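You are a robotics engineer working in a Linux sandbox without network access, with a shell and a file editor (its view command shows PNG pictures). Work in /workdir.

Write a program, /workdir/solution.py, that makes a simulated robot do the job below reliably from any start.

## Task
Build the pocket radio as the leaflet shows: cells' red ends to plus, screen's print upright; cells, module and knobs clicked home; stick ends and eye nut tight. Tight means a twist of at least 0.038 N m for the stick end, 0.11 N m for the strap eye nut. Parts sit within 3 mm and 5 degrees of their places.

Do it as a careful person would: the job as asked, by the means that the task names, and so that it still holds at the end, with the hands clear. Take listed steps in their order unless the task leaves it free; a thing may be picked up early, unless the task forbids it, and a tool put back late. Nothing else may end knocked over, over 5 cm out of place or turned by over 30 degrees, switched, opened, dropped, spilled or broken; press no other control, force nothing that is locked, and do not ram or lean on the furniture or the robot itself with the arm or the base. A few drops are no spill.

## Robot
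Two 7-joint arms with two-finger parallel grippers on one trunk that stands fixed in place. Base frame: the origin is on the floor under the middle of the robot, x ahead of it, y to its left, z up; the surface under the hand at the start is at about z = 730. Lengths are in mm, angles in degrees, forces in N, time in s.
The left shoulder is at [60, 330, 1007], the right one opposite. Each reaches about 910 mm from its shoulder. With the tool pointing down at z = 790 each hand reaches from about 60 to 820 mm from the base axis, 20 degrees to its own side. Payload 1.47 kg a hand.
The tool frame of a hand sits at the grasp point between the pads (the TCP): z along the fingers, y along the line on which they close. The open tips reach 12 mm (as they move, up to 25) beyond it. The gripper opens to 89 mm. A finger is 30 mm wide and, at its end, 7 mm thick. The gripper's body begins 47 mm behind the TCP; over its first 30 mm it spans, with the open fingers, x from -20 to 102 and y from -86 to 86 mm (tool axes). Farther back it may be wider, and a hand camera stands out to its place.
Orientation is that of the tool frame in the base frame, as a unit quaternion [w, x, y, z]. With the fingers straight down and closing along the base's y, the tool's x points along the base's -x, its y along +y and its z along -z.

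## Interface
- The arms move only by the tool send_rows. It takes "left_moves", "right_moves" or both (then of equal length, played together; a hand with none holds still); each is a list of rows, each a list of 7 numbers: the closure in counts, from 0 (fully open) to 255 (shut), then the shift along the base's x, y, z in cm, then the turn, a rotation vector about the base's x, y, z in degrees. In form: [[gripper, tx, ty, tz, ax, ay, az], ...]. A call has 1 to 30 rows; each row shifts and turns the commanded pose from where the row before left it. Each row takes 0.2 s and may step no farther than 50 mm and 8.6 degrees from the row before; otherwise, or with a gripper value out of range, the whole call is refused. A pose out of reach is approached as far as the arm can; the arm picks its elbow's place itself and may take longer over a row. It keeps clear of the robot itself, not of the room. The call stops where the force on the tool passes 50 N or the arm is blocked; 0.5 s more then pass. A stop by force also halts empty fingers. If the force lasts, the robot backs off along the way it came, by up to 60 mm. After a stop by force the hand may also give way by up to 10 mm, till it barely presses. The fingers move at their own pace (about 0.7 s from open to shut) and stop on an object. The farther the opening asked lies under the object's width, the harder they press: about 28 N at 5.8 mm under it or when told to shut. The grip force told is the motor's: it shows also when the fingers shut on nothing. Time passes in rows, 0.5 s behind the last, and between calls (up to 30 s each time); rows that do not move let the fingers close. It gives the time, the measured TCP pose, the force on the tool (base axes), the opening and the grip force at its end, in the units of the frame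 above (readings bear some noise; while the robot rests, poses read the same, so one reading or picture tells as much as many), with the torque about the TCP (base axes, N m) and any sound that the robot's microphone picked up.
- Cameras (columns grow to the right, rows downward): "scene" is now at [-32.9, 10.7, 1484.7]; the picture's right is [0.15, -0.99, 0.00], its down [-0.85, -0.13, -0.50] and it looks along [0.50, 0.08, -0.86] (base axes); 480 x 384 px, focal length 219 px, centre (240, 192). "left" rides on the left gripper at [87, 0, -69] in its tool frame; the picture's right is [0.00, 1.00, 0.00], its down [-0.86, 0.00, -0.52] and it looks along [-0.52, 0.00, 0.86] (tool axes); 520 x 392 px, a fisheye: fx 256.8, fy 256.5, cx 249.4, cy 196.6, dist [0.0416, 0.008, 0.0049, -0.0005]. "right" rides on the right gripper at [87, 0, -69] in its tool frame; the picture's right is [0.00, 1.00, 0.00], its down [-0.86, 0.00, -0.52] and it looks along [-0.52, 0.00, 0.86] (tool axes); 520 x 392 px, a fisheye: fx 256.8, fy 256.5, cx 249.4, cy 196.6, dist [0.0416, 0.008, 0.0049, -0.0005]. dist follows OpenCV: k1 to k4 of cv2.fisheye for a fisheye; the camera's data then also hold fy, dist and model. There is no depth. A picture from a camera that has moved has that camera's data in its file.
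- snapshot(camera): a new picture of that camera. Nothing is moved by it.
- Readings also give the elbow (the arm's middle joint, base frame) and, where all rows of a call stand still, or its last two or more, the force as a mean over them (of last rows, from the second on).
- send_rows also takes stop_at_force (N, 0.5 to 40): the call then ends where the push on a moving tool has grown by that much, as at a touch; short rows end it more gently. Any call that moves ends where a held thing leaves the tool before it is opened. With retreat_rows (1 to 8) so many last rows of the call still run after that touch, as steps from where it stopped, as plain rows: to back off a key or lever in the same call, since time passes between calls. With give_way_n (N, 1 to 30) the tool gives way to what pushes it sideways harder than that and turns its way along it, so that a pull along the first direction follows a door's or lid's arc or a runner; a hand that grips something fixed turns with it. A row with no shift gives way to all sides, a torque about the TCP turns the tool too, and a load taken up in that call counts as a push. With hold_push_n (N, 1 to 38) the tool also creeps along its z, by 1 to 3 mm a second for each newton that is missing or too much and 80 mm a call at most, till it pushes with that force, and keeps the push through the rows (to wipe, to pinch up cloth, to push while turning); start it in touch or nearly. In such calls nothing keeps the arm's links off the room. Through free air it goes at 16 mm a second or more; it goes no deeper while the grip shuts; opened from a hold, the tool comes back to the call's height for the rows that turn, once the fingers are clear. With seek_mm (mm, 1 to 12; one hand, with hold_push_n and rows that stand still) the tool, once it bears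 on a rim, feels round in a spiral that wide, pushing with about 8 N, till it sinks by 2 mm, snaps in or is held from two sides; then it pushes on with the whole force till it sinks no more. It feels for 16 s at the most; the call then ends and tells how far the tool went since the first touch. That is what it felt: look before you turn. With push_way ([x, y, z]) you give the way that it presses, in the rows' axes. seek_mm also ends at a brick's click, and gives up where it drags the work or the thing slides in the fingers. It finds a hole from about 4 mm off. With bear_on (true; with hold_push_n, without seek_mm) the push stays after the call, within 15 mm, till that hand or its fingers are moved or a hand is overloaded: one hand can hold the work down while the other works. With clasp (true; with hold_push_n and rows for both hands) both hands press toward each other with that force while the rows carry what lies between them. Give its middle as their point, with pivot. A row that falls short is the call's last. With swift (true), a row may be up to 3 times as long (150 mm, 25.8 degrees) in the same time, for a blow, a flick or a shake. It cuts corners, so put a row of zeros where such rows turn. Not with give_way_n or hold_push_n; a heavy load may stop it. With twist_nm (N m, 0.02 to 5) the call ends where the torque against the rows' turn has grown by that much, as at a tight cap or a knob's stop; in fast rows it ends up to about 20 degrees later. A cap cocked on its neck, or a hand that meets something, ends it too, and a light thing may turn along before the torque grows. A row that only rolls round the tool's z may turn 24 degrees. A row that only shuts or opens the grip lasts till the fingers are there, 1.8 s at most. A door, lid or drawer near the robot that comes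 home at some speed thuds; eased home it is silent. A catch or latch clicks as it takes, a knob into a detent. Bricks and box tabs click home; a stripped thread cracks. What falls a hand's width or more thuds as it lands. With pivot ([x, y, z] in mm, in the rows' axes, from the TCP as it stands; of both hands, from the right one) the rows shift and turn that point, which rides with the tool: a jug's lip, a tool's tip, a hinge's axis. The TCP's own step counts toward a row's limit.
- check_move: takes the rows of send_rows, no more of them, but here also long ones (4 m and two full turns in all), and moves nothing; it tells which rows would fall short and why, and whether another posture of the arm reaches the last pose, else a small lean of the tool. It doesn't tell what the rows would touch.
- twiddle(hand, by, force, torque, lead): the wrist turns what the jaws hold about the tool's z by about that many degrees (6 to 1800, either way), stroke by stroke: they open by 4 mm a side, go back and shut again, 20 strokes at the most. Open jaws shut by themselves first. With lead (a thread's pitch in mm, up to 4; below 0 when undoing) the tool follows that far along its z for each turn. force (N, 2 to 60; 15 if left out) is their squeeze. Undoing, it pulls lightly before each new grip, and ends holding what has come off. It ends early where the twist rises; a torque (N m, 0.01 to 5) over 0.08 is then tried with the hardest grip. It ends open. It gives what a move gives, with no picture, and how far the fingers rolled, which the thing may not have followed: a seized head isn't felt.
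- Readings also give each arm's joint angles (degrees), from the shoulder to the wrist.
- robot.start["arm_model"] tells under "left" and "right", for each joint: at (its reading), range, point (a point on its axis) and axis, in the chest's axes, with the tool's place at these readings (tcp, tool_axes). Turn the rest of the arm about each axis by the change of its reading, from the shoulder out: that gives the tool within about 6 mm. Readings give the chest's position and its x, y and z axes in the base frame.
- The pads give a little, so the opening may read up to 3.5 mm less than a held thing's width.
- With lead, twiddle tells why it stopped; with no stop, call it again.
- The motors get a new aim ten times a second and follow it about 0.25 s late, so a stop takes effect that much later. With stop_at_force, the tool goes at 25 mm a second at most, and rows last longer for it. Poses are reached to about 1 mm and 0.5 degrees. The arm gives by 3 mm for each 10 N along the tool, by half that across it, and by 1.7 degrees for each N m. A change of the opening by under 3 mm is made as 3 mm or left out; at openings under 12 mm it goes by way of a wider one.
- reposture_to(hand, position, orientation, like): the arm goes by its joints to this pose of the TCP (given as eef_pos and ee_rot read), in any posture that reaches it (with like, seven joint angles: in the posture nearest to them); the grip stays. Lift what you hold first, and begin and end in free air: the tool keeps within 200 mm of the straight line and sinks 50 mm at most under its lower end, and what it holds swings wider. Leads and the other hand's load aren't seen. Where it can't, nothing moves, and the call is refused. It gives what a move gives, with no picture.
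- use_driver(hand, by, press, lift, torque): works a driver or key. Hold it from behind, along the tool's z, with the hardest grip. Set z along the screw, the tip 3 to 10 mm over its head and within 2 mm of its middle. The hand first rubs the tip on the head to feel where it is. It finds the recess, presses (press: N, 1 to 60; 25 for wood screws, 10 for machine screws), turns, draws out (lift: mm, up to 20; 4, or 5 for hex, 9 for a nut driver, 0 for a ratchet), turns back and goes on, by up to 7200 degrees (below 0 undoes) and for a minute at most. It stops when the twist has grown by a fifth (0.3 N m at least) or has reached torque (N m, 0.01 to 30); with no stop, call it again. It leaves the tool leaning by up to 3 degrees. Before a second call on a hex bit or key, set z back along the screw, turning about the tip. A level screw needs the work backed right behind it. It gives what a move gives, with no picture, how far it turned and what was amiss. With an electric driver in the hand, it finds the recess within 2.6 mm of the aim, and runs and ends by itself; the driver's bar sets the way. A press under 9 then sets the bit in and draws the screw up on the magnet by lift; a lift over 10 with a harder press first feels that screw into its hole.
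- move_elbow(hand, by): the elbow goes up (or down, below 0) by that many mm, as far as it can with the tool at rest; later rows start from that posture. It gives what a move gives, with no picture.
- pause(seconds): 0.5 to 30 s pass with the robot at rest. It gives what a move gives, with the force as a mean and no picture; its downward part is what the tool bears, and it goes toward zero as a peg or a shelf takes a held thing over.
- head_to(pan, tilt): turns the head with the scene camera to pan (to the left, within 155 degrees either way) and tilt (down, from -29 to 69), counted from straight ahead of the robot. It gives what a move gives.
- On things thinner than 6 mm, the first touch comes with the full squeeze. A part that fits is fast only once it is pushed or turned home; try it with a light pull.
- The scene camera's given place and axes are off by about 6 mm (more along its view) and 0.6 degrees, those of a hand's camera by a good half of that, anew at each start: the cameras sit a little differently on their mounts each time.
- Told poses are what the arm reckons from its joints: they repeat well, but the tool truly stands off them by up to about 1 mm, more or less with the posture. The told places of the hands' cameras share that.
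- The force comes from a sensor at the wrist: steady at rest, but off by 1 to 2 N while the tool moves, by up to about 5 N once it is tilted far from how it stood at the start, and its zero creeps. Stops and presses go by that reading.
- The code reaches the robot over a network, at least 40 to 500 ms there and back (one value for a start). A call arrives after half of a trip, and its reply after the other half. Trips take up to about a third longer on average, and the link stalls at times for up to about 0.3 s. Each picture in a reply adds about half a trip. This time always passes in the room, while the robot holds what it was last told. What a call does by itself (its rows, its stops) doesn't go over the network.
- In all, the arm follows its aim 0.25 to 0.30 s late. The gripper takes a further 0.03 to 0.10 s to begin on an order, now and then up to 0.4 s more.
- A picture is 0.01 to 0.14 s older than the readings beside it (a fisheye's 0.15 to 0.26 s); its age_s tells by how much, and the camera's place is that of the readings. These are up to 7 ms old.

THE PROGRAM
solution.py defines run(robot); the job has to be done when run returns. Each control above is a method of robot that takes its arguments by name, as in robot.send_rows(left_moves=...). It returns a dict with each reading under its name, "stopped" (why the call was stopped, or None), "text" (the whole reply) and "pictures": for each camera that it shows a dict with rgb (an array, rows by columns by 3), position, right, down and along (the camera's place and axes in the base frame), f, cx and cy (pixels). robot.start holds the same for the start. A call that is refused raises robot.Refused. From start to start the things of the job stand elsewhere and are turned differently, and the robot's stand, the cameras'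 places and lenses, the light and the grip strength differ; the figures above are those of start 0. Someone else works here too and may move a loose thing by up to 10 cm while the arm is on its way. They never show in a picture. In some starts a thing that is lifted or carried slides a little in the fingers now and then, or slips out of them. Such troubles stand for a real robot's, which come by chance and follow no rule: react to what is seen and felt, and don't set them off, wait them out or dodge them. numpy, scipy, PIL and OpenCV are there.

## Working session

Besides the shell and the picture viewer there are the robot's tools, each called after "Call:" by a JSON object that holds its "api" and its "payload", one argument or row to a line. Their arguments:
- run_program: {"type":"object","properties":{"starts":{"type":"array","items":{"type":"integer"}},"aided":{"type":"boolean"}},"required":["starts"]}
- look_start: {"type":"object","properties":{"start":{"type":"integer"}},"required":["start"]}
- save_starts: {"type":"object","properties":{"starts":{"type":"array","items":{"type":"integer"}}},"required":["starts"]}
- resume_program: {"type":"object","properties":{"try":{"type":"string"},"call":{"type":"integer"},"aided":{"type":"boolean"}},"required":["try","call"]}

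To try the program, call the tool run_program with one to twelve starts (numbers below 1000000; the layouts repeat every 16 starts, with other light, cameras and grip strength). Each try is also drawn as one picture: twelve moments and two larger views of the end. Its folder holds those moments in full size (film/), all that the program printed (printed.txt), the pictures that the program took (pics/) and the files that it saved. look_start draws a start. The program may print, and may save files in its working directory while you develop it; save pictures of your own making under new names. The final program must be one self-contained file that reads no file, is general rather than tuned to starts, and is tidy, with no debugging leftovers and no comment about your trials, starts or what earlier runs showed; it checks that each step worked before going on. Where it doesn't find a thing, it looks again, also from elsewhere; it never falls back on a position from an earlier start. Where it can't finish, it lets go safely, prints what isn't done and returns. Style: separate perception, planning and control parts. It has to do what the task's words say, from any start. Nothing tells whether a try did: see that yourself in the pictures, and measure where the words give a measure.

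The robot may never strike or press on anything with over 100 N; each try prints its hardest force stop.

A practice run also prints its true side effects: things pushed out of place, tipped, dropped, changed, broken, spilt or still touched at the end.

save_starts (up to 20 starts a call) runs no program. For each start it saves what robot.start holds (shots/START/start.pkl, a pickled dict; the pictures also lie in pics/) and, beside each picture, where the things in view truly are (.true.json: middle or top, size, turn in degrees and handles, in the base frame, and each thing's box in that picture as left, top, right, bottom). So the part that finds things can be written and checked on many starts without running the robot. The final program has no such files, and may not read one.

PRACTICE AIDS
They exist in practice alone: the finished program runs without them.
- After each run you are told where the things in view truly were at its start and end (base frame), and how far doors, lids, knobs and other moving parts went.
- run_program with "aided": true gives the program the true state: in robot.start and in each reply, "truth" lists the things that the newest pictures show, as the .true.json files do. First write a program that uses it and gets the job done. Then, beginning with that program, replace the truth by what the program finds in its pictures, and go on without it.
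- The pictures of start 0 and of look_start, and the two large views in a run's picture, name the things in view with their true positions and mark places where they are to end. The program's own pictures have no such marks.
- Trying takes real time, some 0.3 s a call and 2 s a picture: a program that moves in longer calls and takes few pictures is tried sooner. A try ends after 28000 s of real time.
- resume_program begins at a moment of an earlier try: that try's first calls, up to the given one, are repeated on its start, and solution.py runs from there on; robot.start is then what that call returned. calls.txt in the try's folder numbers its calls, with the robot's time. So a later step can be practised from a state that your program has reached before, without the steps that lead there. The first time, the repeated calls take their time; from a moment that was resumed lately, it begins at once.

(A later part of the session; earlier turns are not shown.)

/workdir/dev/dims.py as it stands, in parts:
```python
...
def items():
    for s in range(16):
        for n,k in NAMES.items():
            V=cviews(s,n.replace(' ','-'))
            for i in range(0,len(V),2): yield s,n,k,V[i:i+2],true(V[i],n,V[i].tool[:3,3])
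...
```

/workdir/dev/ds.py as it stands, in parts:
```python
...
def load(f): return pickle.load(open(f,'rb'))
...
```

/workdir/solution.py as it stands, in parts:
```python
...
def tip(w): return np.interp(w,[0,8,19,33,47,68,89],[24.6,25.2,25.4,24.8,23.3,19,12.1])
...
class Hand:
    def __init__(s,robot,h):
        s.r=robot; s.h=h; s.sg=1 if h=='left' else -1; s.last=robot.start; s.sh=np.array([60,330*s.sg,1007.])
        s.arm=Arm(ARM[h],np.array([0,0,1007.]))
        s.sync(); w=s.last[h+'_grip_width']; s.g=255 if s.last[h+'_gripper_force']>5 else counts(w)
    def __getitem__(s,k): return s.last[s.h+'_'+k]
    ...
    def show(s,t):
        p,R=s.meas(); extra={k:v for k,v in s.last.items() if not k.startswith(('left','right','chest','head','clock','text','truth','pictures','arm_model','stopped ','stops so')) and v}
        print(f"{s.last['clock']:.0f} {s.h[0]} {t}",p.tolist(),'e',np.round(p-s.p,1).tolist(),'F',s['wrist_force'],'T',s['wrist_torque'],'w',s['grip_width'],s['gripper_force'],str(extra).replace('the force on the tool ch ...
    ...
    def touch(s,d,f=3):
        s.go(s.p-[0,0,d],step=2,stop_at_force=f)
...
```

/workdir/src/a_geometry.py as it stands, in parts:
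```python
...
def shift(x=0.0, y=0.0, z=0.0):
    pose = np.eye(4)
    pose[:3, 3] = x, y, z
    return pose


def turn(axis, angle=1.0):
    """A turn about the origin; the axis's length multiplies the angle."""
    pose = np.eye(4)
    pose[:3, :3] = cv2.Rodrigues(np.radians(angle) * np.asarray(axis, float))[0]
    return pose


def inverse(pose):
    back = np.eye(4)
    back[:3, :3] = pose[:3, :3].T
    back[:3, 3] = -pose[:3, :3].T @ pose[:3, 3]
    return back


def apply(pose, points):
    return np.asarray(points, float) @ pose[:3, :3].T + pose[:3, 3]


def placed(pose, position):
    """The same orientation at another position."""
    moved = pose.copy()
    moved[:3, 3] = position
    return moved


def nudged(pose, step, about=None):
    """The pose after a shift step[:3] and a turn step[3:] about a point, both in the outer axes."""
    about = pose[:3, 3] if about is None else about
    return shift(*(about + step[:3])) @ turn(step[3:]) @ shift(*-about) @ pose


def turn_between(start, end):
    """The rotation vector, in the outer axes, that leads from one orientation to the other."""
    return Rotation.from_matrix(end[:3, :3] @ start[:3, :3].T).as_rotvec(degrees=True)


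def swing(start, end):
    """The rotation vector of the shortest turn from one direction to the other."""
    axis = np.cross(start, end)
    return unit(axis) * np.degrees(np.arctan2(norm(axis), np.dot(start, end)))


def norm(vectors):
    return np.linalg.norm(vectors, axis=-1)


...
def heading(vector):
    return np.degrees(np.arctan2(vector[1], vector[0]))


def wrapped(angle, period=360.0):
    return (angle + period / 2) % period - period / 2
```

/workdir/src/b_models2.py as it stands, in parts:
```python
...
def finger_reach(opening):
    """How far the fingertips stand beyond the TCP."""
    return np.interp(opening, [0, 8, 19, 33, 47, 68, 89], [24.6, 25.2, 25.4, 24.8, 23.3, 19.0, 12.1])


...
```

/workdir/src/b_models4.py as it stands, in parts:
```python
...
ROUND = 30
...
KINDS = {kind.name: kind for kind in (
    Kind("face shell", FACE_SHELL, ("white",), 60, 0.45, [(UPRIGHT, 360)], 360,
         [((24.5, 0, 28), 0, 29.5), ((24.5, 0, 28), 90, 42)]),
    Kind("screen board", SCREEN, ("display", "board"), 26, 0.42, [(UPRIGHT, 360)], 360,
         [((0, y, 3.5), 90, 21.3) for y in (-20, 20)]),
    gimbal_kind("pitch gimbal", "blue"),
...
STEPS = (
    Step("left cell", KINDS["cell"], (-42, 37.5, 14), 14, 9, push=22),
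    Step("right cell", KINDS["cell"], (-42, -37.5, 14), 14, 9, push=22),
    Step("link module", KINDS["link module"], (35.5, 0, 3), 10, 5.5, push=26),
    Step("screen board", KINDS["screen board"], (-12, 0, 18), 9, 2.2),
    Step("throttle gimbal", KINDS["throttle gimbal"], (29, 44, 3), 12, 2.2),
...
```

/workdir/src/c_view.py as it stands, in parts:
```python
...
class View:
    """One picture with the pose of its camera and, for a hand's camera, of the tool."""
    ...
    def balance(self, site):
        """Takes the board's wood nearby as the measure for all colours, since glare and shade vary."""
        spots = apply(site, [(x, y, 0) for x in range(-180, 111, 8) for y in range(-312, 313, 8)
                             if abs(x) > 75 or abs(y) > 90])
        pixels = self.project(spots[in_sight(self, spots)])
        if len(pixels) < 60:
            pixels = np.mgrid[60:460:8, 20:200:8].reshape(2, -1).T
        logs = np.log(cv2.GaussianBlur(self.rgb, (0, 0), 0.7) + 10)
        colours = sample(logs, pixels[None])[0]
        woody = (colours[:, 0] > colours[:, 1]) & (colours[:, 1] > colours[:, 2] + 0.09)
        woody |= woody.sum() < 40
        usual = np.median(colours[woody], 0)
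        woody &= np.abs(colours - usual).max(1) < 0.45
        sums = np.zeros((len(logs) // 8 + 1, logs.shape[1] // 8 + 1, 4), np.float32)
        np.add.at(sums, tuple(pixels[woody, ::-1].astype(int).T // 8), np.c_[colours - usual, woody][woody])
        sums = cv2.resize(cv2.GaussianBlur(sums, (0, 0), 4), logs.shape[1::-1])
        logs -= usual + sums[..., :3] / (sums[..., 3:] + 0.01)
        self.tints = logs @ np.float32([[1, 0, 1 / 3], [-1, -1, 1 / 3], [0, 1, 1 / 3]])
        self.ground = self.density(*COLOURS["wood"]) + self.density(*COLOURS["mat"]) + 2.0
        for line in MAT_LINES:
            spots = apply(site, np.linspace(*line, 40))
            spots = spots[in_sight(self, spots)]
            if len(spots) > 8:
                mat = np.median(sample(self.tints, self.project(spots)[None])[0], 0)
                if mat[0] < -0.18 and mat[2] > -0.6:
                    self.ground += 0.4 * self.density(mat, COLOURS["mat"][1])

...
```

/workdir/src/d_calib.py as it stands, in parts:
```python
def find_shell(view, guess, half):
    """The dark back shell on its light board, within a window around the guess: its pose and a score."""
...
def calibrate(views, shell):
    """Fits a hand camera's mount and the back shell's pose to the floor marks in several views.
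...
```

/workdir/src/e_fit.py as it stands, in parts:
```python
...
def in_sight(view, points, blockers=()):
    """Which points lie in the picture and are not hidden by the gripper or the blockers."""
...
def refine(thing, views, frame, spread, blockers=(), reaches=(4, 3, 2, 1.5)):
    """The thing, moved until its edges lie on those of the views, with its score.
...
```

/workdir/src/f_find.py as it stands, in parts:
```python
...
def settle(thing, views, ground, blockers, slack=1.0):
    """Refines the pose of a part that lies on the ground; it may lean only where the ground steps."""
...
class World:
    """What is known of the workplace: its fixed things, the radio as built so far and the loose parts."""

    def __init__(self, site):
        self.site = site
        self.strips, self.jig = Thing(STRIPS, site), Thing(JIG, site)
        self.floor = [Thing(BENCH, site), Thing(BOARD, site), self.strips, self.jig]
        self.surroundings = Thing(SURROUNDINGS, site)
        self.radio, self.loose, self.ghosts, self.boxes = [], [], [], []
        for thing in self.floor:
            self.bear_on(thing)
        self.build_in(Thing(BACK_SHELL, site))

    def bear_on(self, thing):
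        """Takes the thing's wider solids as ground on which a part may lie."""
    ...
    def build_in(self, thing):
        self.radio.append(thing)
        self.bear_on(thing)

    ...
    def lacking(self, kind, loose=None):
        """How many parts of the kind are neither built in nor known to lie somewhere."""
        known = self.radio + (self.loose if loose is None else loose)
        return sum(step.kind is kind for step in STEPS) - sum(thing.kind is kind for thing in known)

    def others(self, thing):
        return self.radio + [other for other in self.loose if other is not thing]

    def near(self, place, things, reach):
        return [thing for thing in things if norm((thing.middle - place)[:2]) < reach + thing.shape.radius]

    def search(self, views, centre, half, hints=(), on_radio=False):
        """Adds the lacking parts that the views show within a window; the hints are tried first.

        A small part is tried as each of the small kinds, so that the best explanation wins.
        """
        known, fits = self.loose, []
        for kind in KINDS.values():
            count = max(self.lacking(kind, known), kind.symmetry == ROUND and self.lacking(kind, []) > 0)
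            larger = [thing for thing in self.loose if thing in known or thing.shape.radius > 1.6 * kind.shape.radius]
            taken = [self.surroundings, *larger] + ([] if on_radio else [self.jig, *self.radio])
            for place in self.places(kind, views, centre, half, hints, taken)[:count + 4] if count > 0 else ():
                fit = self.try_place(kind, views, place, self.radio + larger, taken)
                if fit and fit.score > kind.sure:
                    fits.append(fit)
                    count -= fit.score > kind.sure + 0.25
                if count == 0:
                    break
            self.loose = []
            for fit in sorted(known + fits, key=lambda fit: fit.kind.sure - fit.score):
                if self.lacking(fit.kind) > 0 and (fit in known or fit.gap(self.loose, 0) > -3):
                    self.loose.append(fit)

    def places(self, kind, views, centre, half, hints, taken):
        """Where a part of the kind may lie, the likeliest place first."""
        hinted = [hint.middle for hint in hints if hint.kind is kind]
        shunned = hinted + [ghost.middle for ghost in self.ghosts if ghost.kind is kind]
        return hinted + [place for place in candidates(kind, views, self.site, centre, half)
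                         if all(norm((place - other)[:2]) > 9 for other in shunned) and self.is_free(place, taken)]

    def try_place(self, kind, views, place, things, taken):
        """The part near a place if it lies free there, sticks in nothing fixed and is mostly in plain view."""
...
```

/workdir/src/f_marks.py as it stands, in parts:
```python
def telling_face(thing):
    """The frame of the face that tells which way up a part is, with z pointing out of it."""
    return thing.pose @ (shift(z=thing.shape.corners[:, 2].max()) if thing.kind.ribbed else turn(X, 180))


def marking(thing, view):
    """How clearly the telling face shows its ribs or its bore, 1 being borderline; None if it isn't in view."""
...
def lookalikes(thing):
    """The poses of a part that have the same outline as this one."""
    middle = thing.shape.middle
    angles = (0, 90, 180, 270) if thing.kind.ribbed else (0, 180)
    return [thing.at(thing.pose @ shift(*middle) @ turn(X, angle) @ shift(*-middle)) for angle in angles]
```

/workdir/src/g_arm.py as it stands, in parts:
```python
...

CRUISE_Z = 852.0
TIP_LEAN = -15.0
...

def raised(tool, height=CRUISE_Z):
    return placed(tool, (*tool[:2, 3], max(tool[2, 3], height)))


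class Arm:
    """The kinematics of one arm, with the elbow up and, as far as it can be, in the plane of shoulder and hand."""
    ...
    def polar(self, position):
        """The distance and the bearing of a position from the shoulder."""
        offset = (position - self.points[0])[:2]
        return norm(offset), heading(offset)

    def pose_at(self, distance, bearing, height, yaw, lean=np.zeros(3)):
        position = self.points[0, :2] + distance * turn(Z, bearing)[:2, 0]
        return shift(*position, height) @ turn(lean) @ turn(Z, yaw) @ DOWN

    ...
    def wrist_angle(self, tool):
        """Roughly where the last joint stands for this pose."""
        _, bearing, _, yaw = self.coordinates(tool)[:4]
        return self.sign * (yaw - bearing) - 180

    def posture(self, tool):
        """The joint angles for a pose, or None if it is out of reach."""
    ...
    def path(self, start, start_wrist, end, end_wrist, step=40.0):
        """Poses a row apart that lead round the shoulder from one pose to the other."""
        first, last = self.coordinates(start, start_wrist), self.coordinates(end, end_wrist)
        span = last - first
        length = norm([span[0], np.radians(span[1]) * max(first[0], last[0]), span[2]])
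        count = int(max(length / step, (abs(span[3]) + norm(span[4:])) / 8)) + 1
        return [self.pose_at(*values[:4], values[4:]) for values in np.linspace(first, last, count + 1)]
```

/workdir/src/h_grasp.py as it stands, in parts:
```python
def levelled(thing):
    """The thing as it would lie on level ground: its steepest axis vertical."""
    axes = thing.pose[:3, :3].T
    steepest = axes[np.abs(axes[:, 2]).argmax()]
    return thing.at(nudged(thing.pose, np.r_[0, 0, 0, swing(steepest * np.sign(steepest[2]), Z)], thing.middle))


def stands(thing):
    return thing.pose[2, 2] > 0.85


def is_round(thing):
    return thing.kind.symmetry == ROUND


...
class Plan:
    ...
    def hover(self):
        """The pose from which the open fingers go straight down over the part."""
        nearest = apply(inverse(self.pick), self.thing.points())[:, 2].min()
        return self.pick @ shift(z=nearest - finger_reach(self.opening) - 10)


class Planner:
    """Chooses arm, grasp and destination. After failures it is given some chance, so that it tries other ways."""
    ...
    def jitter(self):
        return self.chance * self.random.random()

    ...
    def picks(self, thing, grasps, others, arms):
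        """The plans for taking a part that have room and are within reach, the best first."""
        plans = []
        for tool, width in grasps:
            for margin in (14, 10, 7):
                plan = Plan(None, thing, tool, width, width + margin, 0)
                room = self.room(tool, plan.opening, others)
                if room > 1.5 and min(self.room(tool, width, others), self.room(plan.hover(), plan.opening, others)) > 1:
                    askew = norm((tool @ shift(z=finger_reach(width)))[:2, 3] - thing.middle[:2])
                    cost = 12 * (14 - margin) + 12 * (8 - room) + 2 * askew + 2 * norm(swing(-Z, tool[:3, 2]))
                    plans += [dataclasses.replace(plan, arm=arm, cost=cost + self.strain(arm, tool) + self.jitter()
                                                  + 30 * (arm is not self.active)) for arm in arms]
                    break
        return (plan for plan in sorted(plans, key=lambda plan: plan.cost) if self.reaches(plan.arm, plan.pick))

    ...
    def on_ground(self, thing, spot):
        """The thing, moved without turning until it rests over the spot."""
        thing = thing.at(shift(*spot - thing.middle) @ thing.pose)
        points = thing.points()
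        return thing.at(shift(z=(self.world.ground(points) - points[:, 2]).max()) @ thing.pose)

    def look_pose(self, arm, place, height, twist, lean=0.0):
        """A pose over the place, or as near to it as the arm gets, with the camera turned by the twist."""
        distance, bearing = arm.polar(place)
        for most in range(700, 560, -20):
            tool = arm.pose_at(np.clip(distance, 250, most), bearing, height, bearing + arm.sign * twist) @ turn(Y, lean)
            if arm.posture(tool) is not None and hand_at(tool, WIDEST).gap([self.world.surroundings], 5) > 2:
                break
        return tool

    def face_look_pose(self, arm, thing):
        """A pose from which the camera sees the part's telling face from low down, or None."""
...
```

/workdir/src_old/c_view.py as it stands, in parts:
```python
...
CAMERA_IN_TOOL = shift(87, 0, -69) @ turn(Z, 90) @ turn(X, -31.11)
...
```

```bash
cd /workdir && python3 - <<'E'
p='src/f_find.py'; s=open(p).read()
s=s.replace("        self.radio, self.loose, self.ghosts, self.boxes = [], [], [], []\n","        self.radio, self.loose, self.ghosts, self.boxes = [], [], [], []\n        self.wanted, self.lenience, self.strayed = None, 0.0, False\n")
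s=s.replace('''    """What is known of the workplace: its fixed things, the radio as built so far and the loose parts."""
''','''    """What is known of the workplace: its fixed things, the radio as built so far and the loose parts.

    ghosts: fits that a closer look didn't bear out. wanted: the kind that is searched for most keenly.
    lenience: by how much its score may fall short. strayed: whether it may have come to lie on the radio.
    """
''')
a=s.index("    def search("); b=s.index("    def places(")
s=s[:a]+'''    def review(self, views, suspect):
        """Finds the suspect anew, and the parts around it if they have been moved."""
        hints = [suspect]
        for thing in self.near(suspect.middle, self.loose, 120):
            blockers = self.others(thing)
            seeing = [view for view in views if in_sight(view, thing.middle[None], blockers)[0]]
            if thing is not suspect and seeing and settle(thing, seeing, self.ground, blockers).score < thing.kind.sure:
                hints.append(thing)
        self.loose = [thing for thing in self.loose if thing not in hints]
        self.search(views, suspect.middle, (140, 140), hints)

    def search(self, views, centre, half, hints=()):
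        """Adds the lacking parts that the views show within a window; the hints are tried first.

        A small part is tried as each of the small kinds, so that the best explanation wins.
        """
        known, fits = self.loose, []
        for kind in KINDS.values():
            count = max(self.lacking(kind, known), kind.symmetry == ROUND and self.lacking(kind, []) > 0)
            wanted = kind is self.wanted
            larger = [thing for thing in self.loose if thing in known or thing.shape.radius > 1.6 * kind.shape.radius]
            taken = [self.surroundings, *larger] + ([] if wanted and self.strayed else [self.jig, *self.radio])
            places = self.places(kind, views, centre, half, hints, taken) if count > 0 else []
            for place in places[:count + (10 if wanted else 3)]:
                fit = self.try_place(kind, views, place, self.radio + larger, taken)
                if fit and fit.score > kind.sure - wanted * self.lenience:
                    fits.append(fit)
                    count -= fit.score > kind.sure + 0.13
                if count == 0:
                    break
            self.loose = []
            for fit in sorted(known + fits, key=lambda fit: fit.kind.sure - fit.score):
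                if self.lacking(fit.kind) > 0 and (fit in known or fit.gap(self.loose, 0) > -3):
                    self.loose.append(fit)

'''+s[b:]
open(p,'w').write(s)

p='src/h_grasp.py'; s=open(p).read()
s=s.replace("CRUISE_Z = 852.0","CRUISE_Z = 858.0")
s=s.replace('''    def look_pose(self''','''    def looker(self, thing, step):
        """The arm that should look at a part: the one that is likely to take it."""
        plan = self.plan(thing, step)
        return plan.arm if plan else min(self.arms, key=lambda arm: arm.polar(thing.middle)[0])

    def look_pose(self''')
s+='''
    def survey_poses(self, arm):
        """Poses from which the camera covers the arm's half of the work area."""
        for x, y in ((30, 110), (-130, 110), (-130, 330), (30, 330)):
            place = apply(self.world.site, (x, arm.sign * y, 0)) + self.chance * self.random.uniform(-0.3, 0.3, 3)
            yield self.look_pose(arm, place, 895, 20 + 0.3 * self.jitter(), 15)


def seated(thing, seat):
    """The pose in the seat that is nearest to the part's, where its symmetry leaves a choice."""
    period = 1e-6 if is_round(thing) else thing.kind.symmetry
    level = nudged(thing.pose, np.r_[0, 0, 0, swing(thing.pose[:3, 2], seat[:3, 2])])
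    yaw = heading((inverse(seat) @ level)[:3, 0])
    return seat @ turn(Z, yaw - wrapped(yaw, period))


def misfit(thing, seat):
    """How far a part is beside and above its seat, and by what angle it is turned out of it."""
    offset = thing.pose[:3, 3] - seat[:3, 3]
    return norm(offset[:2]), offset[2], norm(turn_between(seated(thing, seat), thing.pose))
'''
open(p,'w').write(s)
p='src/g_arm.py'; s=open(p).read()
s=s.replace("CRUISE_Z = 852.0","CRUISE_Z = 858.0\nTRANSIT_Z = 890.0")
s=s.replace('''def raised(''','''def line(start, end, step=40.0):
    """Poses on the straight way from one pose to the other, at most a step and a row's turn apart."""
    way = np.r_[end[:3, 3] - start[:3, 3], turn_between(start, end)]
    count = int(max(norm(way[:3]) / step, norm(way[3:]) / 8)) + 1
    return [nudged(start, way * fraction) for fraction in np.linspace(0, 1, count + 1)]


def raised(''')
open(p,'w').write(s)
p='src/f_find.py'; s=open(p).read()
s=s.replace("for line in MAT_LINES","for ends in MAT_LINES")
open(p,'w').write(s)
p='src/c_view.py'; s=open(p).read()
s=s.replace("for line in MAT_LINES","for ends in MAT_LINES").replace("np.linspace(*line, 40)","np.linspace(*ends, 40)")
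open(p,'w').write(s)
p='src/b_models4.py'; s=open(p).read()
s=s.replace("[((0, y, 3.5), 90, 21.3) for y in (-20, 20)]","[((0, y, z), 90, 21.3) for y in (-20, 20) for z in (3.5, 6.5)]")
open(p,'w').write(s)
p='src/h_grasp.py'; s=open(p).read()
s=s.replace("""                    askew = norm((tool @ shift(z=finger_reach(width)))[:2, 3] - thing.middle[:2])
                    cost = 12 * (14 - margin) + 12 * (8 - room) + 2 * askew + 2 * norm(swing(-Z, tool[:3, 2]))
""","""                    tip = apply(tool, (0, 0, finger_reach(width))) - thing.middle
                    cost = (12 * (14 - margin) + 12 * (8 - room) + 2 * norm(tip[:2]) + 10 * tip[2]
                            + 2 * norm(swing(-Z, tool[:3, 2])))
""")
open(p,'w').write(s)
E
cat > src/i_hand.py <<'E'


# ======================================================================================
# Control
# ======================================================================================

class Trouble(Exception):
    """Something didn't go as planned; looking again and trying anew may mend it."""


class Hand:
    """One arm with its gripper and its camera. Every move is reckoned from the measured pose."""

    def __init__(self, robot, side):
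        self.robot, self.side, self.arm = robot, side, Arm(robot.start, side)
        self.mount, self.offset = CAMERA_IN_TOOL, np.zeros(3)
        self.reply, self.sounds = robot.start, ""
        self.closure, self.held_width = 0.0, None

    def read(self, name):
        return self.reply[f"{self.side}_{name}"]

    def pose(self):
        pose = shift(*self.offset + self.read("eef_pos"))
        pose[:3, :3] = Rotation.from_quat(np.roll(self.read("ee_rot"), -1)).as_matrix()
        return pose

    def view(self):
        picture = self.robot.snapshot(camera=self.side)["pictures"][self.side]
        return View(picture, self.pose()[:3, 3], self.read("grip_width"), self.mount)

    def call(self, control, **arguments):
        """Runs one of the robot's controls and tells why it stopped early, if it did."""
        try:
            self.reply = control(**arguments)
        except self.robot.Refused as refusal:
            raise Trouble(f"the robot refused a move ({refusal})") from None
        self.sounds += f" {self.reply.get('heard') or ''}"
        if self.held_width and self.read("grip_width") < 0.6 * self.held_width:
            self.held_width = None
            raise Trouble("the part slipped out of the fingers")
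        return self.reply["stopped"]

    def follow(self, poses, **options):
        """Goes through the poses, a row for each, and comes to rest."""
        rows = np.array([[self.closure, *(end - start)[:3, 3] / 10, *turn_between(start, end)]
                         for start, end in zip(poses, [*poses[1:], poses[-1]])])
        for first in range(0, len(rows), 30):
            stop = self.call(self.robot.send_rows, **{f"{self.side}_moves": rows[first:first + 30].tolist()}, **options)
            if stop:
                return stop
        return None

    def go(self, poses):
        """Follows a way that ought to be free."""
        stop = self.follow(poses)
        if stop and not self.is_at(poses[-1], 8, 4):
            raise Trouble(f"the arm was stopped on its way ({stop})")

    def is_at(self, target, distance, angle):
        pose = self.pose()
        return norm((target - pose)[:3, 3]) < distance and norm(turn_between(pose, target)) < angle

    def move(self, target):
        if not self.is_at(target, 1, 0.5):
            self.go(line(self.pose(), target))

    def align(self, target):
        """Goes to the pose as exactly as the arm can."""
        for _ in range(4):
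            if not self.is_at(target, 0.45, 0.4):
                self.go(line(self.pose(), target))

    def roll(self, angle):
        """Turns the upright tool about the vertical."""
        count = int(abs(angle) / 23) + 1
        self.go([self.pose() @ turn(Z, -part) for part in np.linspace(0, angle, count + 1)])

    def swing_to(self, target):
        """Goes up, round the shoulder and down again to the target."""
        start, joints = self.pose(), self.arm.posture(target)
        wrist = self.arm.wrist_angle(target) if joints is None else joints[6]
        over = self.arm.path(raised(start), self.read("joint angles")[6], raised(target), wrist)
        self.go(line(start, over[0])[:-1] + over + line(over[-1], target)[1:])

    def travel(self, target):
        """Brings the empty hand to the target, in the arm's best posture."""
        over = raised(target, TRANSIT_Z)
        joints = self.arm.posture(over)
        if joints is not None and np.abs(joints - self.read("joint angles")).max() > 25:
            self.move(raised(self.pose(), TRANSIT_Z))
            try:
                self.call(self.robot.reposture_to, hand=self.side, position=(over[:3, 3] - self.offset).tolist(),
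                          orientation=np.roll(Rotation.from_matrix(over[:3, :3]).as_quat(), 1).tolist(),
                          like=joints.tolist())
            except Trouble:
                pass
        if self.is_at(over, 10, 5):
            self.move(target)
        else:
            self.swing_to(target)

    def park(self):
        self.travel(self.arm.pose_at(310, 38 * self.arm.sign, 980, 120 * self.arm.sign))

    def feel(self, target, force, stretch=100.0):
        """Goes slowly and straight to the target, and tells whether it was stopped by a touch."""
        return any(self.follow(line(self.pose(), waypoint, 2.5), stop_at_force=force)
                   for waypoint in line(self.pose(), target, stretch)[1:])

    def press(self, force, **options):
        return self.follow([self.pose()] * 8, hold_push_n=force, **options)

    def open(self, opening):
        self.held_width = None
        closure = float(np.clip((WIDEST - opening) / 0.35, 0, 255))
        if closure != self.closure:
            self.closure = closure
            self.follow([self.pose()])

    def grip(self, width):
        self.open(0)
        if not -4.5 < self.read("grip_width") - width < 3:
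            raise Trouble(f"the fingers closed to {self.read('grip_width')} mm instead of {width:.0f}")
        self.held_width = self.read("grip_width")

    def twiddle(self, pitch, torque):
        """Screws the held part on; tells how far the fingers rolled and whether the twist was reached."""
        self.held_width = None
        stop = self.call(self.robot.twiddle, hand=self.side, by=900, force=15, lead=pitch, torque=torque)
        self.closure = float(np.clip((WIDEST - self.read("grip_width")) / 0.35, 0, 255))
        if stop and "twist" not in stop:
            raise Trouble(f"the part couldn't be turned ({stop})")
        return self.reply["fingers rolled"], bool(stop)
E
cat > src/j_job.py <<'E'


class Builder:
    """Does the job, one hand at a time."""

    def __init__(self, robot):
        self.robot = robot
        self.hands = {side: Hand(robot, side) for side in ("right", "left")}
        self.hand = self.world = self.planner = None
        self.plan = self.held = None

    # ----- Getting to know the workplace

    def set_site(self, shell):
        self.world = World(shell)
        self.planner = Planner(self.world, [hand.arm for hand in self.hands.values()])

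    def use(self, arm):
        """Makes this arm the working one; the other one gets out of the way."""
        if self.hand and self.hand.arm is not arm:
            self.hand.park()
        self.hand, self.planner.active = self.hands[arm.side], arm

    def view(self):
        view = self.hand.view()
        view.balance(self.world.site)
        return view

    def start(self):
        """Finds the back shell, fits both hands' cameras on it and takes stock of the parts."""
        for hand in self.hands.values():
            hand.open(WIDEST)
            hand.park()
        self.set_site(self.spot_shell())
        views = []
        for hand in self.hands.values():
            self.use(hand.arm)
            shell = self.fit_camera()
            if views:
                hand.offset = (self.world.site - shell)[:3, 3]
            else:
                self.set_site(shell)
            views += self.overview(hand.arm)
        self.world.search(views, apply(self.world.site, WORK_AREA[0]), WORK_AREA[1])

    def spot_shell(self):
        for pan, tilt in ((0, 58), (15, 50), (-15, 50), (0, 66), (0, 40)):
            self.robot.head_to(pan=pan, tilt=tilt)
            view = View(self.robot.snapshot(camera="scene")["pictures"]["scene"])
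            shell, score = find_shell(view, shift(500, 0, BOARD_Z), (300, 350))
            if score > 0.45:
                return shell
        raise Trouble("the back shell wasn't found")

    def fit_camera(self):
        """Fits the working hand's camera on the back shell's floor marks, and returns the shell's pose."""
        hand, shell = self.hand, self.world.site
        for height, twist in ((914, 30), (940, 45), (900, 15)):
            hand.travel(self.planner.look_pose(hand.arm, shell[:3, 3], height, twist))
            views = [hand.view()]
            shell, score = find_shell(views[0], shell, (60, 60))
            if score > 0.45:
                hand.move(self.planner.look_pose(hand.arm, shell[:3, 3], height - 70, twist))
                views.append(hand.view())
                for _ in range(3):
                    hand.roll(95 * hand.arm.sign)
                    views.append(hand.view())
                mount, fitted, marks = calibrate(views, shell)
                if marks >= 12:
                    hand.mount = mount
                    return fitted
        raise Trouble(f"the {hand.side} hand's camera couldn't make out the back shell")

    def overview(self, arm):
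        self.use(arm)
        self.hand.open(WIDEST)
        views = []
        for pose in self.planner.survey_poses(arm):
            self.hand.travel(pose)
            views.append(self.view())
        return views

    def look_at(self, thing):
        """Two close views of a part, from different sides."""
        hand, height = self.hand, max(838, 780 + thing.shape.radius, thing.middle[2] + 65)
        hand.travel(self.planner.look_pose(hand.arm, thing.middle, height, 20 + 0.6 * self.planner.jitter()))
        hand.open(WIDEST)
        views = [self.view()]
        hand.roll(80 * hand.arm.sign)
        return views + [self.view()]

    # ----- Finding the next part

    def choices(self, step):
        """The known parts that could serve the step, the handiest first."""
        def cost(thing):
            plan = self.planner.plan(thing, step)
            return plan.cost - 500 * plan.builds - 300 * thing.score if plan else 1e4 - thing.score

        things = [thing for thing in self.world.loose if thing.kind is step.kind]
        return sorted(things, key=lambda thing: (not self.is_caught(thing, step), cost(thing)))

    def search_everywhere(self, step):
        world = self.world
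        arms = sorted(self.planner.arms, key=lambda arm: arm is not self.planner.active)
        views = [view for arm in arms for view in self.overview(arm)]
        for ghosts in (world.ghosts, []):
            if not self.choices(step):
                world.ghosts = ghosts
                world.search(views, apply(world.site, WORK_AREA[0]), WORK_AREA[1])
        if not self.choices(step):
            world.lenience = min(world.lenience + 0.04, 0.12)
            raise Trouble("the part wasn't found")

    def locate(self, step):
        """A part for the step, freshly seen from close by."""
        world = self.world
        if not self.choices(step):
            self.search_everywhere(step)
        suspect = self.choices(step)[0]
        for _ in range(2):
            self.use(self.planner.looker(suspect, step))
            views, before = self.look_at(suspect), list(world.loose)
            world.review(views, suspect)
            found = [thing for thing in world.loose if thing.kind is step.kind and thing not in before]
            if not found:
                world.ghosts.append(suspect)
                raise Trouble("the part isn't where it was expected")
            thing = min(found, key=lambda thing: norm(thing.middle - suspect.middle))
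            if norm(thing.middle - suspect.middle) < 40:
                break
            suspect = thing
        if step.kind.bore or step.kind.ribbed:
            world.loose.remove(thing)
            thing = self.right_way_up(thing, views)
            world.loose.append(thing)
        return thing

    def right_way_up(self, thing, views):
        """Of the poses that share the part's outline, the one that its ribs or its bore bear out."""
        options, marks = lookalikes(thing), []
        for option in options:
            mark = max((marking(option, view) or 0 for view in views if marking(option, view) is not None), default=None)
            if abs(telling_face(option)[2, 2]) < 0.6 and (mark or 0) < 2:
                pose = self.planner.face_look_pose(self.hand.arm, option)
                if pose is not None:
                    self.hand.travel(pose)
                    view = self.view()
                    mark = marking(settle(option, [*views, view], self.world.ground, self.world.others(thing)), view)
            marks.append(1.0 if mark is None else mark)
            if marks[-1] > 2:
                break
        return options[int(np.argmax(marks))]

    # ----- Handling a part

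    def take(self, plan):
        """Looks once more from right above, then grips the part."""
        world = self.world
        self.use(plan.arm)
        hand = self.hand
        hand.travel(plan.hover())
        hand.open(plan.opening)
        fit = settle(plan.thing, [self.view()], world.ground, world.others(plan.thing), 2.0)
        if fit.score < plan.thing.kind.sure - 0.12 or norm(fit.middle - plan.thing.middle) > 5:
            raise Trouble("the part is no longer in its place")
        pick = shift(*(fit.middle - plan.thing.middle) * (1, 1, 0)) @ plan.pick
        hand.move(pick @ inverse(plan.pick) @ plan.hover())
        if hand.feel(pick, 4):
            if not hand.is_at(pick, 3, 3):
                raise Trouble("the fingers met something beside the part")
            hand.move(hand.pose() @ shift(z=-1.5))
        else:
            hand.align(pick)
        hand.grip(plan.width)
        x, _, z = (inverse(hand.pose()) @ pick)[:3, 3]
        self.plan, self.held = plan, plan.thing.at(shift(x, 0, z) @ inverse(plan.pick) @ plan.thing.pose)
        world.loose.remove(plan.thing)

    def carried(self):
        return self.held.at(self.hand.pose() @ self.held.pose)

    def check_hold(self, view):
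        """Finds how the part really sits in the fingers, since it may have slid."""
        tool = self.hand.pose()
        tips = tool @ shift(z=finger_reach(self.plan.width))
        fit = refine(self.carried(), [view], tips, (3, 0.3, 1, 0.2, 3, 0.2), reaches=(8, 5, 3, 2, 1.5))
        if fit.score > 0.35:
            self.held = fit.at(inverse(tool) @ fit.pose)

    def lift(self):
        """Raises the held part clear of its surroundings."""
        if self.hand.feel(shift(z=10) @ self.hand.pose(), 15):
            self.let_go()
            raise Trouble("the part didn't come free")

    def let_go(self, margin=None):
        """Opens the fingers just enough and takes the hand away; returns the part as it was left."""
        hand, thing = self.hand, self.carried()
        hand.open(self.plan.opening if margin is None else self.plan.width + margin)
        self.held = None
        hand.move(raised(hand.pose()))
        return thing

    def set_down(self, end):
        """Brings the held part over the end pose and lowers it until it stands."""
        hand = self.hand
        hand.swing_to(shift(z=22) @ end)
        self.check_hold(self.view())
        hand.feel(shift(z=-10) @ end, 3)
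        thing = levelled(self.let_go())
        self.world.loose.append(self.planner.on_ground(thing, thing.middle))

    # ----- Putting a part in

    def is_caught(self, thing, step):
        aside, above, askew = misfit(thing, self.planner.seat(step))
        return aside < 2.5 and above < step.caught and askew < 6

    def aim(self, step):
        """The tool's pose and the seat, as the camera sees the held part and the radio now."""
        view = self.view()
        self.check_hold(view)
        world, part = self.world, self.carried()
        shell = max(world.radio, key=lambda thing: (thing.shape is FACE_SHELL, thing.shape is BACK_SHELL))
        fit = refine(shell, [view], shell.pose, (1, 1, 0.1, 0.1, 0.1, 0.5),
                     [part, world.jig, *(thing for thing in world.radio if thing is not shell)])
        seat = fit.pose @ shell.back @ self.planner.seat(step)
        return seated(part, seat) @ self.held.back

    def height(self, step):
        return misfit(self.carried(), self.planner.seat(step))[1]

    def enter(self, step):
        """Lowers the held part until its seat guides it."""
        hand = self.hand
        hand.swing_to(shift(z=step.rim + 8) @ self.plan.end)
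        for _ in range(3):
            end = self.aim(step)
            hand.align(shift(z=step.rim + 3) @ end)
            hand.feel(shift(z=-2.5) @ end, 3, stretch=6)
            if self.height(step) > step.caught:
                hand.press(8, seek_mm=4)
                hand.press(1.5)
            if self.height(step) < step.caught:
                return
            hand.move(placed(hand.pose(), (*hand.pose()[:2, 3], end[2, 3] + step.rim + 8)))
        raise Trouble("the part didn't go into its seat")

    def click(self, step):
        hand = self.hand
        hand.sounds = ""
        for force in (step.push, step.push + 8):
            hand.press(force)
            hand.press(1.5)
            if "snap" in hand.sounds or "click" in hand.sounds:
                return
        if self.height(step) > 1.2:
            raise Trouble("the part didn't click home")

    def screw(self, step):
        for _ in range(5):
            rolled, tight = self.hand.twiddle(*step.thread)
            if tight and rolled < 45:
                return
        raise Trouble("the part didn't get tight")

    def confirm(self, step, thing):
        """Looks whether the part sits in its place, and from then on counts it as a piece of the radio."""
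        world, seat = self.world, self.planner.seat(step)
        thing = thing.at(seated(thing, seat))
        views = self.look_at(thing)
        fit = refine(thing, views, thing.pose, (2, 2, 2, 3, 3, 3), [] if step.kind.shape is FACE_SHELL else world.radio)
        aside, above, askew = misfit(fit, seat)
        if fit.score < 0.25 or np.hypot(aside, above) > 4:
            world.loose.append(fit)
            raise Trouble("the part isn't seen in its place")
        world.build_in(thing)

    def put_in(self, step):
        if not self.is_caught(self.carried(), step):
            self.lift()
            self.enter(step)
        self.world.strayed = True
        if step.push:
            self.click(step)
        if step.thread:
            self.screw(step)
        self.confirm(step, self.let_go(8))

    # ----- The job

    def recover(self):
        """Gets the hand empty and clear after a trouble, and notes where the part is to be looked for."""
        hand = self.hand
        if self.held and hand.held_width:
            try:
                self.lift()
                self.set_down(self.plan.pick)
            except Trouble:
                pass
        if self.held:
            self.world.strayed = True
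            thing = self.let_go(8)
            self.world.loose.append(self.planner.on_ground(thing, thing.middle))
        hand.open(max(hand.read("grip_width") + 8, WIDEST - 0.35 * hand.closure))
        hand.move(raised(hand.pose()))

    def build(self, step):
        world, planner = self.world, self.planner
        world.wanted, world.lenience, world.strayed, planner.chance = step.kind, 0.0, False, 0.0
        for _ in range(14):
            try:
                plan = planner.plan(self.locate(step), step)
                if plan is None:
                    raise Trouble("the part lies where it can't be gripped")
                self.take(plan)
                if plan.builds:
                    return self.put_in(step)
                self.lift()
                self.set_down(plan.end)
            except Trouble as trouble:
                print(f"{step.name}: {trouble}.")
                planner.chance += 30
                self.recover()
        raise Trouble(f"the {step.name} couldn't be put in")


def run(robot):
    builder, remaining = Builder(robot), list(STEPS)
    try:
        builder.start()
        while remaining:
            builder.build(remaining[0])
            remaining.pop(0)
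        print("The radio is built.")
    except Trouble as trouble:
        print(f"Stopped, as {trouble}. Not done: {', '.join(step.name for step in remaining)}.")
    if builder.hand:
        builder.hand.park()
E
cat > dev/log.py <<'E'


# ---- development only: logging
import pickle as _pk, time as _tm, functools as _ft, sys as _sys
np.set_printoptions(linewidth=200, suppress=True, precision=1)
_L = open('log.txt', 'a', buffering=1); _S = {'n': 0, 'truth': None, 'clock': 0, 'calls': 0}
_TN = {'cell':'lithium cell','face shell':'radio face shell','knob':'trim knob','eye nut':'strap eye nut'}
def _log(*a): print('%.0f #%d' % (_S['clock'], _S['calls']), *a, file=_L)
def _tilt(p): return np.degrees(np.arccos(np.clip(p[2, 2], -1, 1)))
def _th(t):
    s = '%s %s y%.0f t%.0f sc%.2f' % (t.kind.name if t.kind else 'shell', t.middle, heading(t.pose[:3, 2] if abs(t.pose[2,2]) < .8 else t.pose[:3, 0]), _tilt(t.pose), t.score)
    T = [u for u in _S['truth'] or [] if t.kind and u['name'] == _TN.get(t.kind.name, t.kind.name)]
    if T:
        u = min(T, key=lambda u: norm(np.array(u['centre']) - t.middle)); s += ' | err %s y%s t%s' % (t.middle - u['centre'], u['yaw'], u['tilt'])
    return s
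class _Rec:
    def __init__(s, robot): s._r = robot; s.start = robot.start; s.Refused = robot.Refused; s._last = robot.start
    def __getattr__(s, k):
        f = getattr(s._r, k)
        def call(**a):
            try: r = f(**a)
            except s.Refused as e: _log('   REFUSED', k, e); raise
            _S['calls'] += 1
            if k == 'snapshot':
                _S['n'] += 1; h = a['camera']; _S['truth'] = r.get('truth'); B = _S['B']
                who = '-'.join(_sys._getframe(i).f_code.co_name for i in (3, 2)).replace('-view', '').replace('wrapper-', '')
                H = B.hands.get(h)
                _pk.dump({'pic': r['pictures'][h], 'truth': r.get('truth'), 'hand': h, 'state': {k: v for k, v in s._last.items() if k not in ('pictures', 'truth', 'text')},
                          'mount': H and H.mount, 'offset': H and H.offset, 'site': B.world and B.world.site, 'held': B.held and (B.held.kind.name, B.held.pose),
                          'radio': B.world and [(t.kind and t.kind.name, t.pose) for t in B.world.radio], 'loose': B.world and [(t.kind.name, t.pose, t.score) for t in B.world.loose]},
                         open(f"snap_{_S['n']:03d}_{h}_{who}.pkl", 'wb'))
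            else:
                s._last = r; _S['clock'] = r['clock']
                h = a.get('hand') or ('left' if 'left_moves' in a else 'right')
                opts = {x: v for x, v in a.items() if x in ('stop_at_force', 'hold_push_n', 'seek_mm', 'torque', 'push_way')}
                if r.get('stopped') or r.get('heard') or 'hold_push_n' in a or k == 'twiddle':
                    _log('     ', k[:4], *opts.values(), 'at', r[h + '_eef_pos'], 'F', r[h + '_wrist_force'], 'T', r[h + '_wrist_torque'], 'w', r[h + '_grip_width'], r.get('heard') or '', r.get('fingers rolled', ''),
                         str(r.get('stopped') or '').replace('the force on the tool changed by as much as was asked; the commanded pose now lies on the row\'s line, as far along as the tool got', 'TOUCH')[:150])
            return r
        return call
def _wrap(owner, name, after):
    f = owner[name] if isinstance(owner, dict) else getattr(owner, name)
    @_ft.wraps(f)
    def wrapper(*a, **k):
        r = f(*a, **k); after(r, *a); return r
    owner.__setitem__(name, wrapper) if isinstance(owner, dict) else setattr(owner, name, wrapper)
def _refined(r, t, views, frame, *a):
    who = _sys._getframe(2).f_code.co_name
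    if who != 'settle':
        d = inverse(frame) @ r.pose @ t.back @ frame
        _log('    ', who, 'p%d' % _S['n'], 'd', d[:3, 3], turn_between(np.eye(4), d), _th(r))
_wrap(globals(), 'refine', _refined)
_wrap(globals(), 'calibrate', lambda r, *a: _log('cal', r[1][:3, 3], '%.2f' % heading(r[1][:3, 0]), r[2], (r[0] - CAMERA_IN_TOOL)[:3, 3]))
_wrap(globals(), 'find_shell', lambda r, *a: _log('shell', r[0][:2, 3], '%.2f' % r[1]))
_wrap(globals(), 'marking', lambda r, t, v: r is not None and _log('     mark %.2f' % r, telling_face(t)[:3, 2]))
_wrap(globals(), 'settle', lambda r, t, *a: _sys._getframe(2).f_code.co_name == 'take' and _log('    hover p%d' % _S['n'], r.middle - t.middle, _th(r)))
_wrap(World, 'search', lambda r, w, v, c, half, *a: half[1] > 200 and _log('survey', ' '.join('%s%.2f' % (t.kind.name[:2], t.score) for t in w.loose), 'lacking', [k for k, K in KINDS.items() if w.lacking(K)], 'cpu %.0f' % _tm.process_time()))
_wrap(Builder, 'locate', lambda r, b, step: _log(step.name.upper(), 'p%d' % _S['n'], _th(r)))
_wrap(Builder, 'take', lambda r, b, p: _log('    took', b.hand.side, 'builds' if p.builds else 'moves', 'open +%.0f' % (p.opening - p.width), 'w', b.hand.held_width, 'off', (inverse(p.pick) @ b.hand.pose())[:3, 3], np.round(b.hand.read('joint angles'))))
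_wrap(Builder, 'height', lambda r, b, step: _log('      height %.1f' % r, (b.carried().pose - b.planner.seat(step))[:2, 3]))
_wrap(Hand, 'align', lambda r, h, t: h.is_at(t, .6, .5) or _log('      align', (h.pose() - t)[:3, 3], turn_between(t, h.pose())))
_init = Builder.__init__
def _new(b, robot): _S['B'] = b; _init(b, robot)
Builder.__init__ = _new
_ti = Trouble.__init__
def _tnew(t, m): _log('!!!', m); _ti(t, m)
Trouble.__init__ = _tnew
_run = run
def run(robot):
    _run(_Rec(robot)); _log('END cpu %.0f' % _tm.process_time())
E
cat > dev/build.sh <<'E'
#!/bin/bash
# usage: dev/build.sh [final]
cd /workdir
if [ "$1" = final ]; then cat src/*.py > solution.py; else cat src/*.py dev/log.py $1 > solution.py; fi
python3 -m py_compile solution.py && rm -rf __pycache__; wc -l solution.py
E
chmod +x dev/build.sh; dev/build.sh; python3 -m pyflakes solution.py 2>/dev/null | head
python3 - <<'E'
import pickle
d=pickle.load(open('/workdir/runs/009_start0/snap_01_left_strap eye nutabove.pkl','rb')); print([k for k in d['state'] if not k.startswith(('left','right'))]); print(d['truth'][:2]); print(d['state']['left_ee_rot'])
E
```

```text
1840 solution.py
['stopped', 'text', 'clock', 'chest position', 'chest axes', 'head pan, tilt', 'stops so far']
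[{'name': 'screen board', 'centre': [431.0, 25.0, 772.0], 'size': [108.0, 22.0, 26.0], 'yaw': -90.0, 'tilt': 0, 'foot_top_z': [759.0, 785.0]}, {'name': 'throttle gimbal', 'centre': [308.0, -82.0, 765.0], 'size': [46.0, 46.0, 49.0], 'yaw': 33.0, 'tilt': 0, 'foot_top_z': [741.0, 790.0]}]
[-0.017, 0.984, -0.121, -0.129]
```

```bash
cd /workdir && python3 - <<'E'
p='src/i_hand.py'; s=open(p).read()
s=s.replace("""        self.held_width = None
        closure = float(np.clip((WIDEST - opening) / 0.35, 0, 255))
        if closure != self.closure:
            self.closure = closure
""","""        self.held_width = None
        if closure_for(opening) != self.closure:
            self.closure = closure_for(opening)
""").replace("""self.closure = float(np.clip((WIDEST - self.read("grip_width")) / 0.35, 0, 255))""","""self.closure = closure_for(self.read("grip_width"))""")
s=s.replace('''class Hand:''','''def closure_for(opening):
    return float(np.clip(255 * (1 - opening / WIDEST), 0, 255))


class Hand:''')
open(p,'w').write(s)
p='src/j_job.py'; s=open(p).read()
s=s.replace("""        hand.open(max(hand.read("grip_width") + 8, WIDEST - 0.35 * hand.closure))
""","""        if hand.closure == 255:
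            hand.open(hand.read("grip_width") + 8)
""")
s=s.replace("""            mark = max((marking(option, view) or 0 for view in views if marking(option, view) is not None), default=None)
""","""            mark = max(filter(None, (marking(option, view) for view in views)), default=None)
""")
open(p,'w').write(s)
E
dev/build.sh; wc -l src/*.py
```

```text
1844 solution.py
   83 src/a_geometry.py
   17 src/b_models.py
  168 src/b_models2.py
   45 src/b_models3.py
  100 src/b_models4.py
  102 src/c_view.py
   69 src/d_calib.py
  106 src/e_fit.py
  200 src/f_find.py
   27 src/f_marks.py
   98 src/g_arm.py
  281 src/h_grasp.py
  137 src/i_hand.py
  341 src/j_job.py
 1774 total
```

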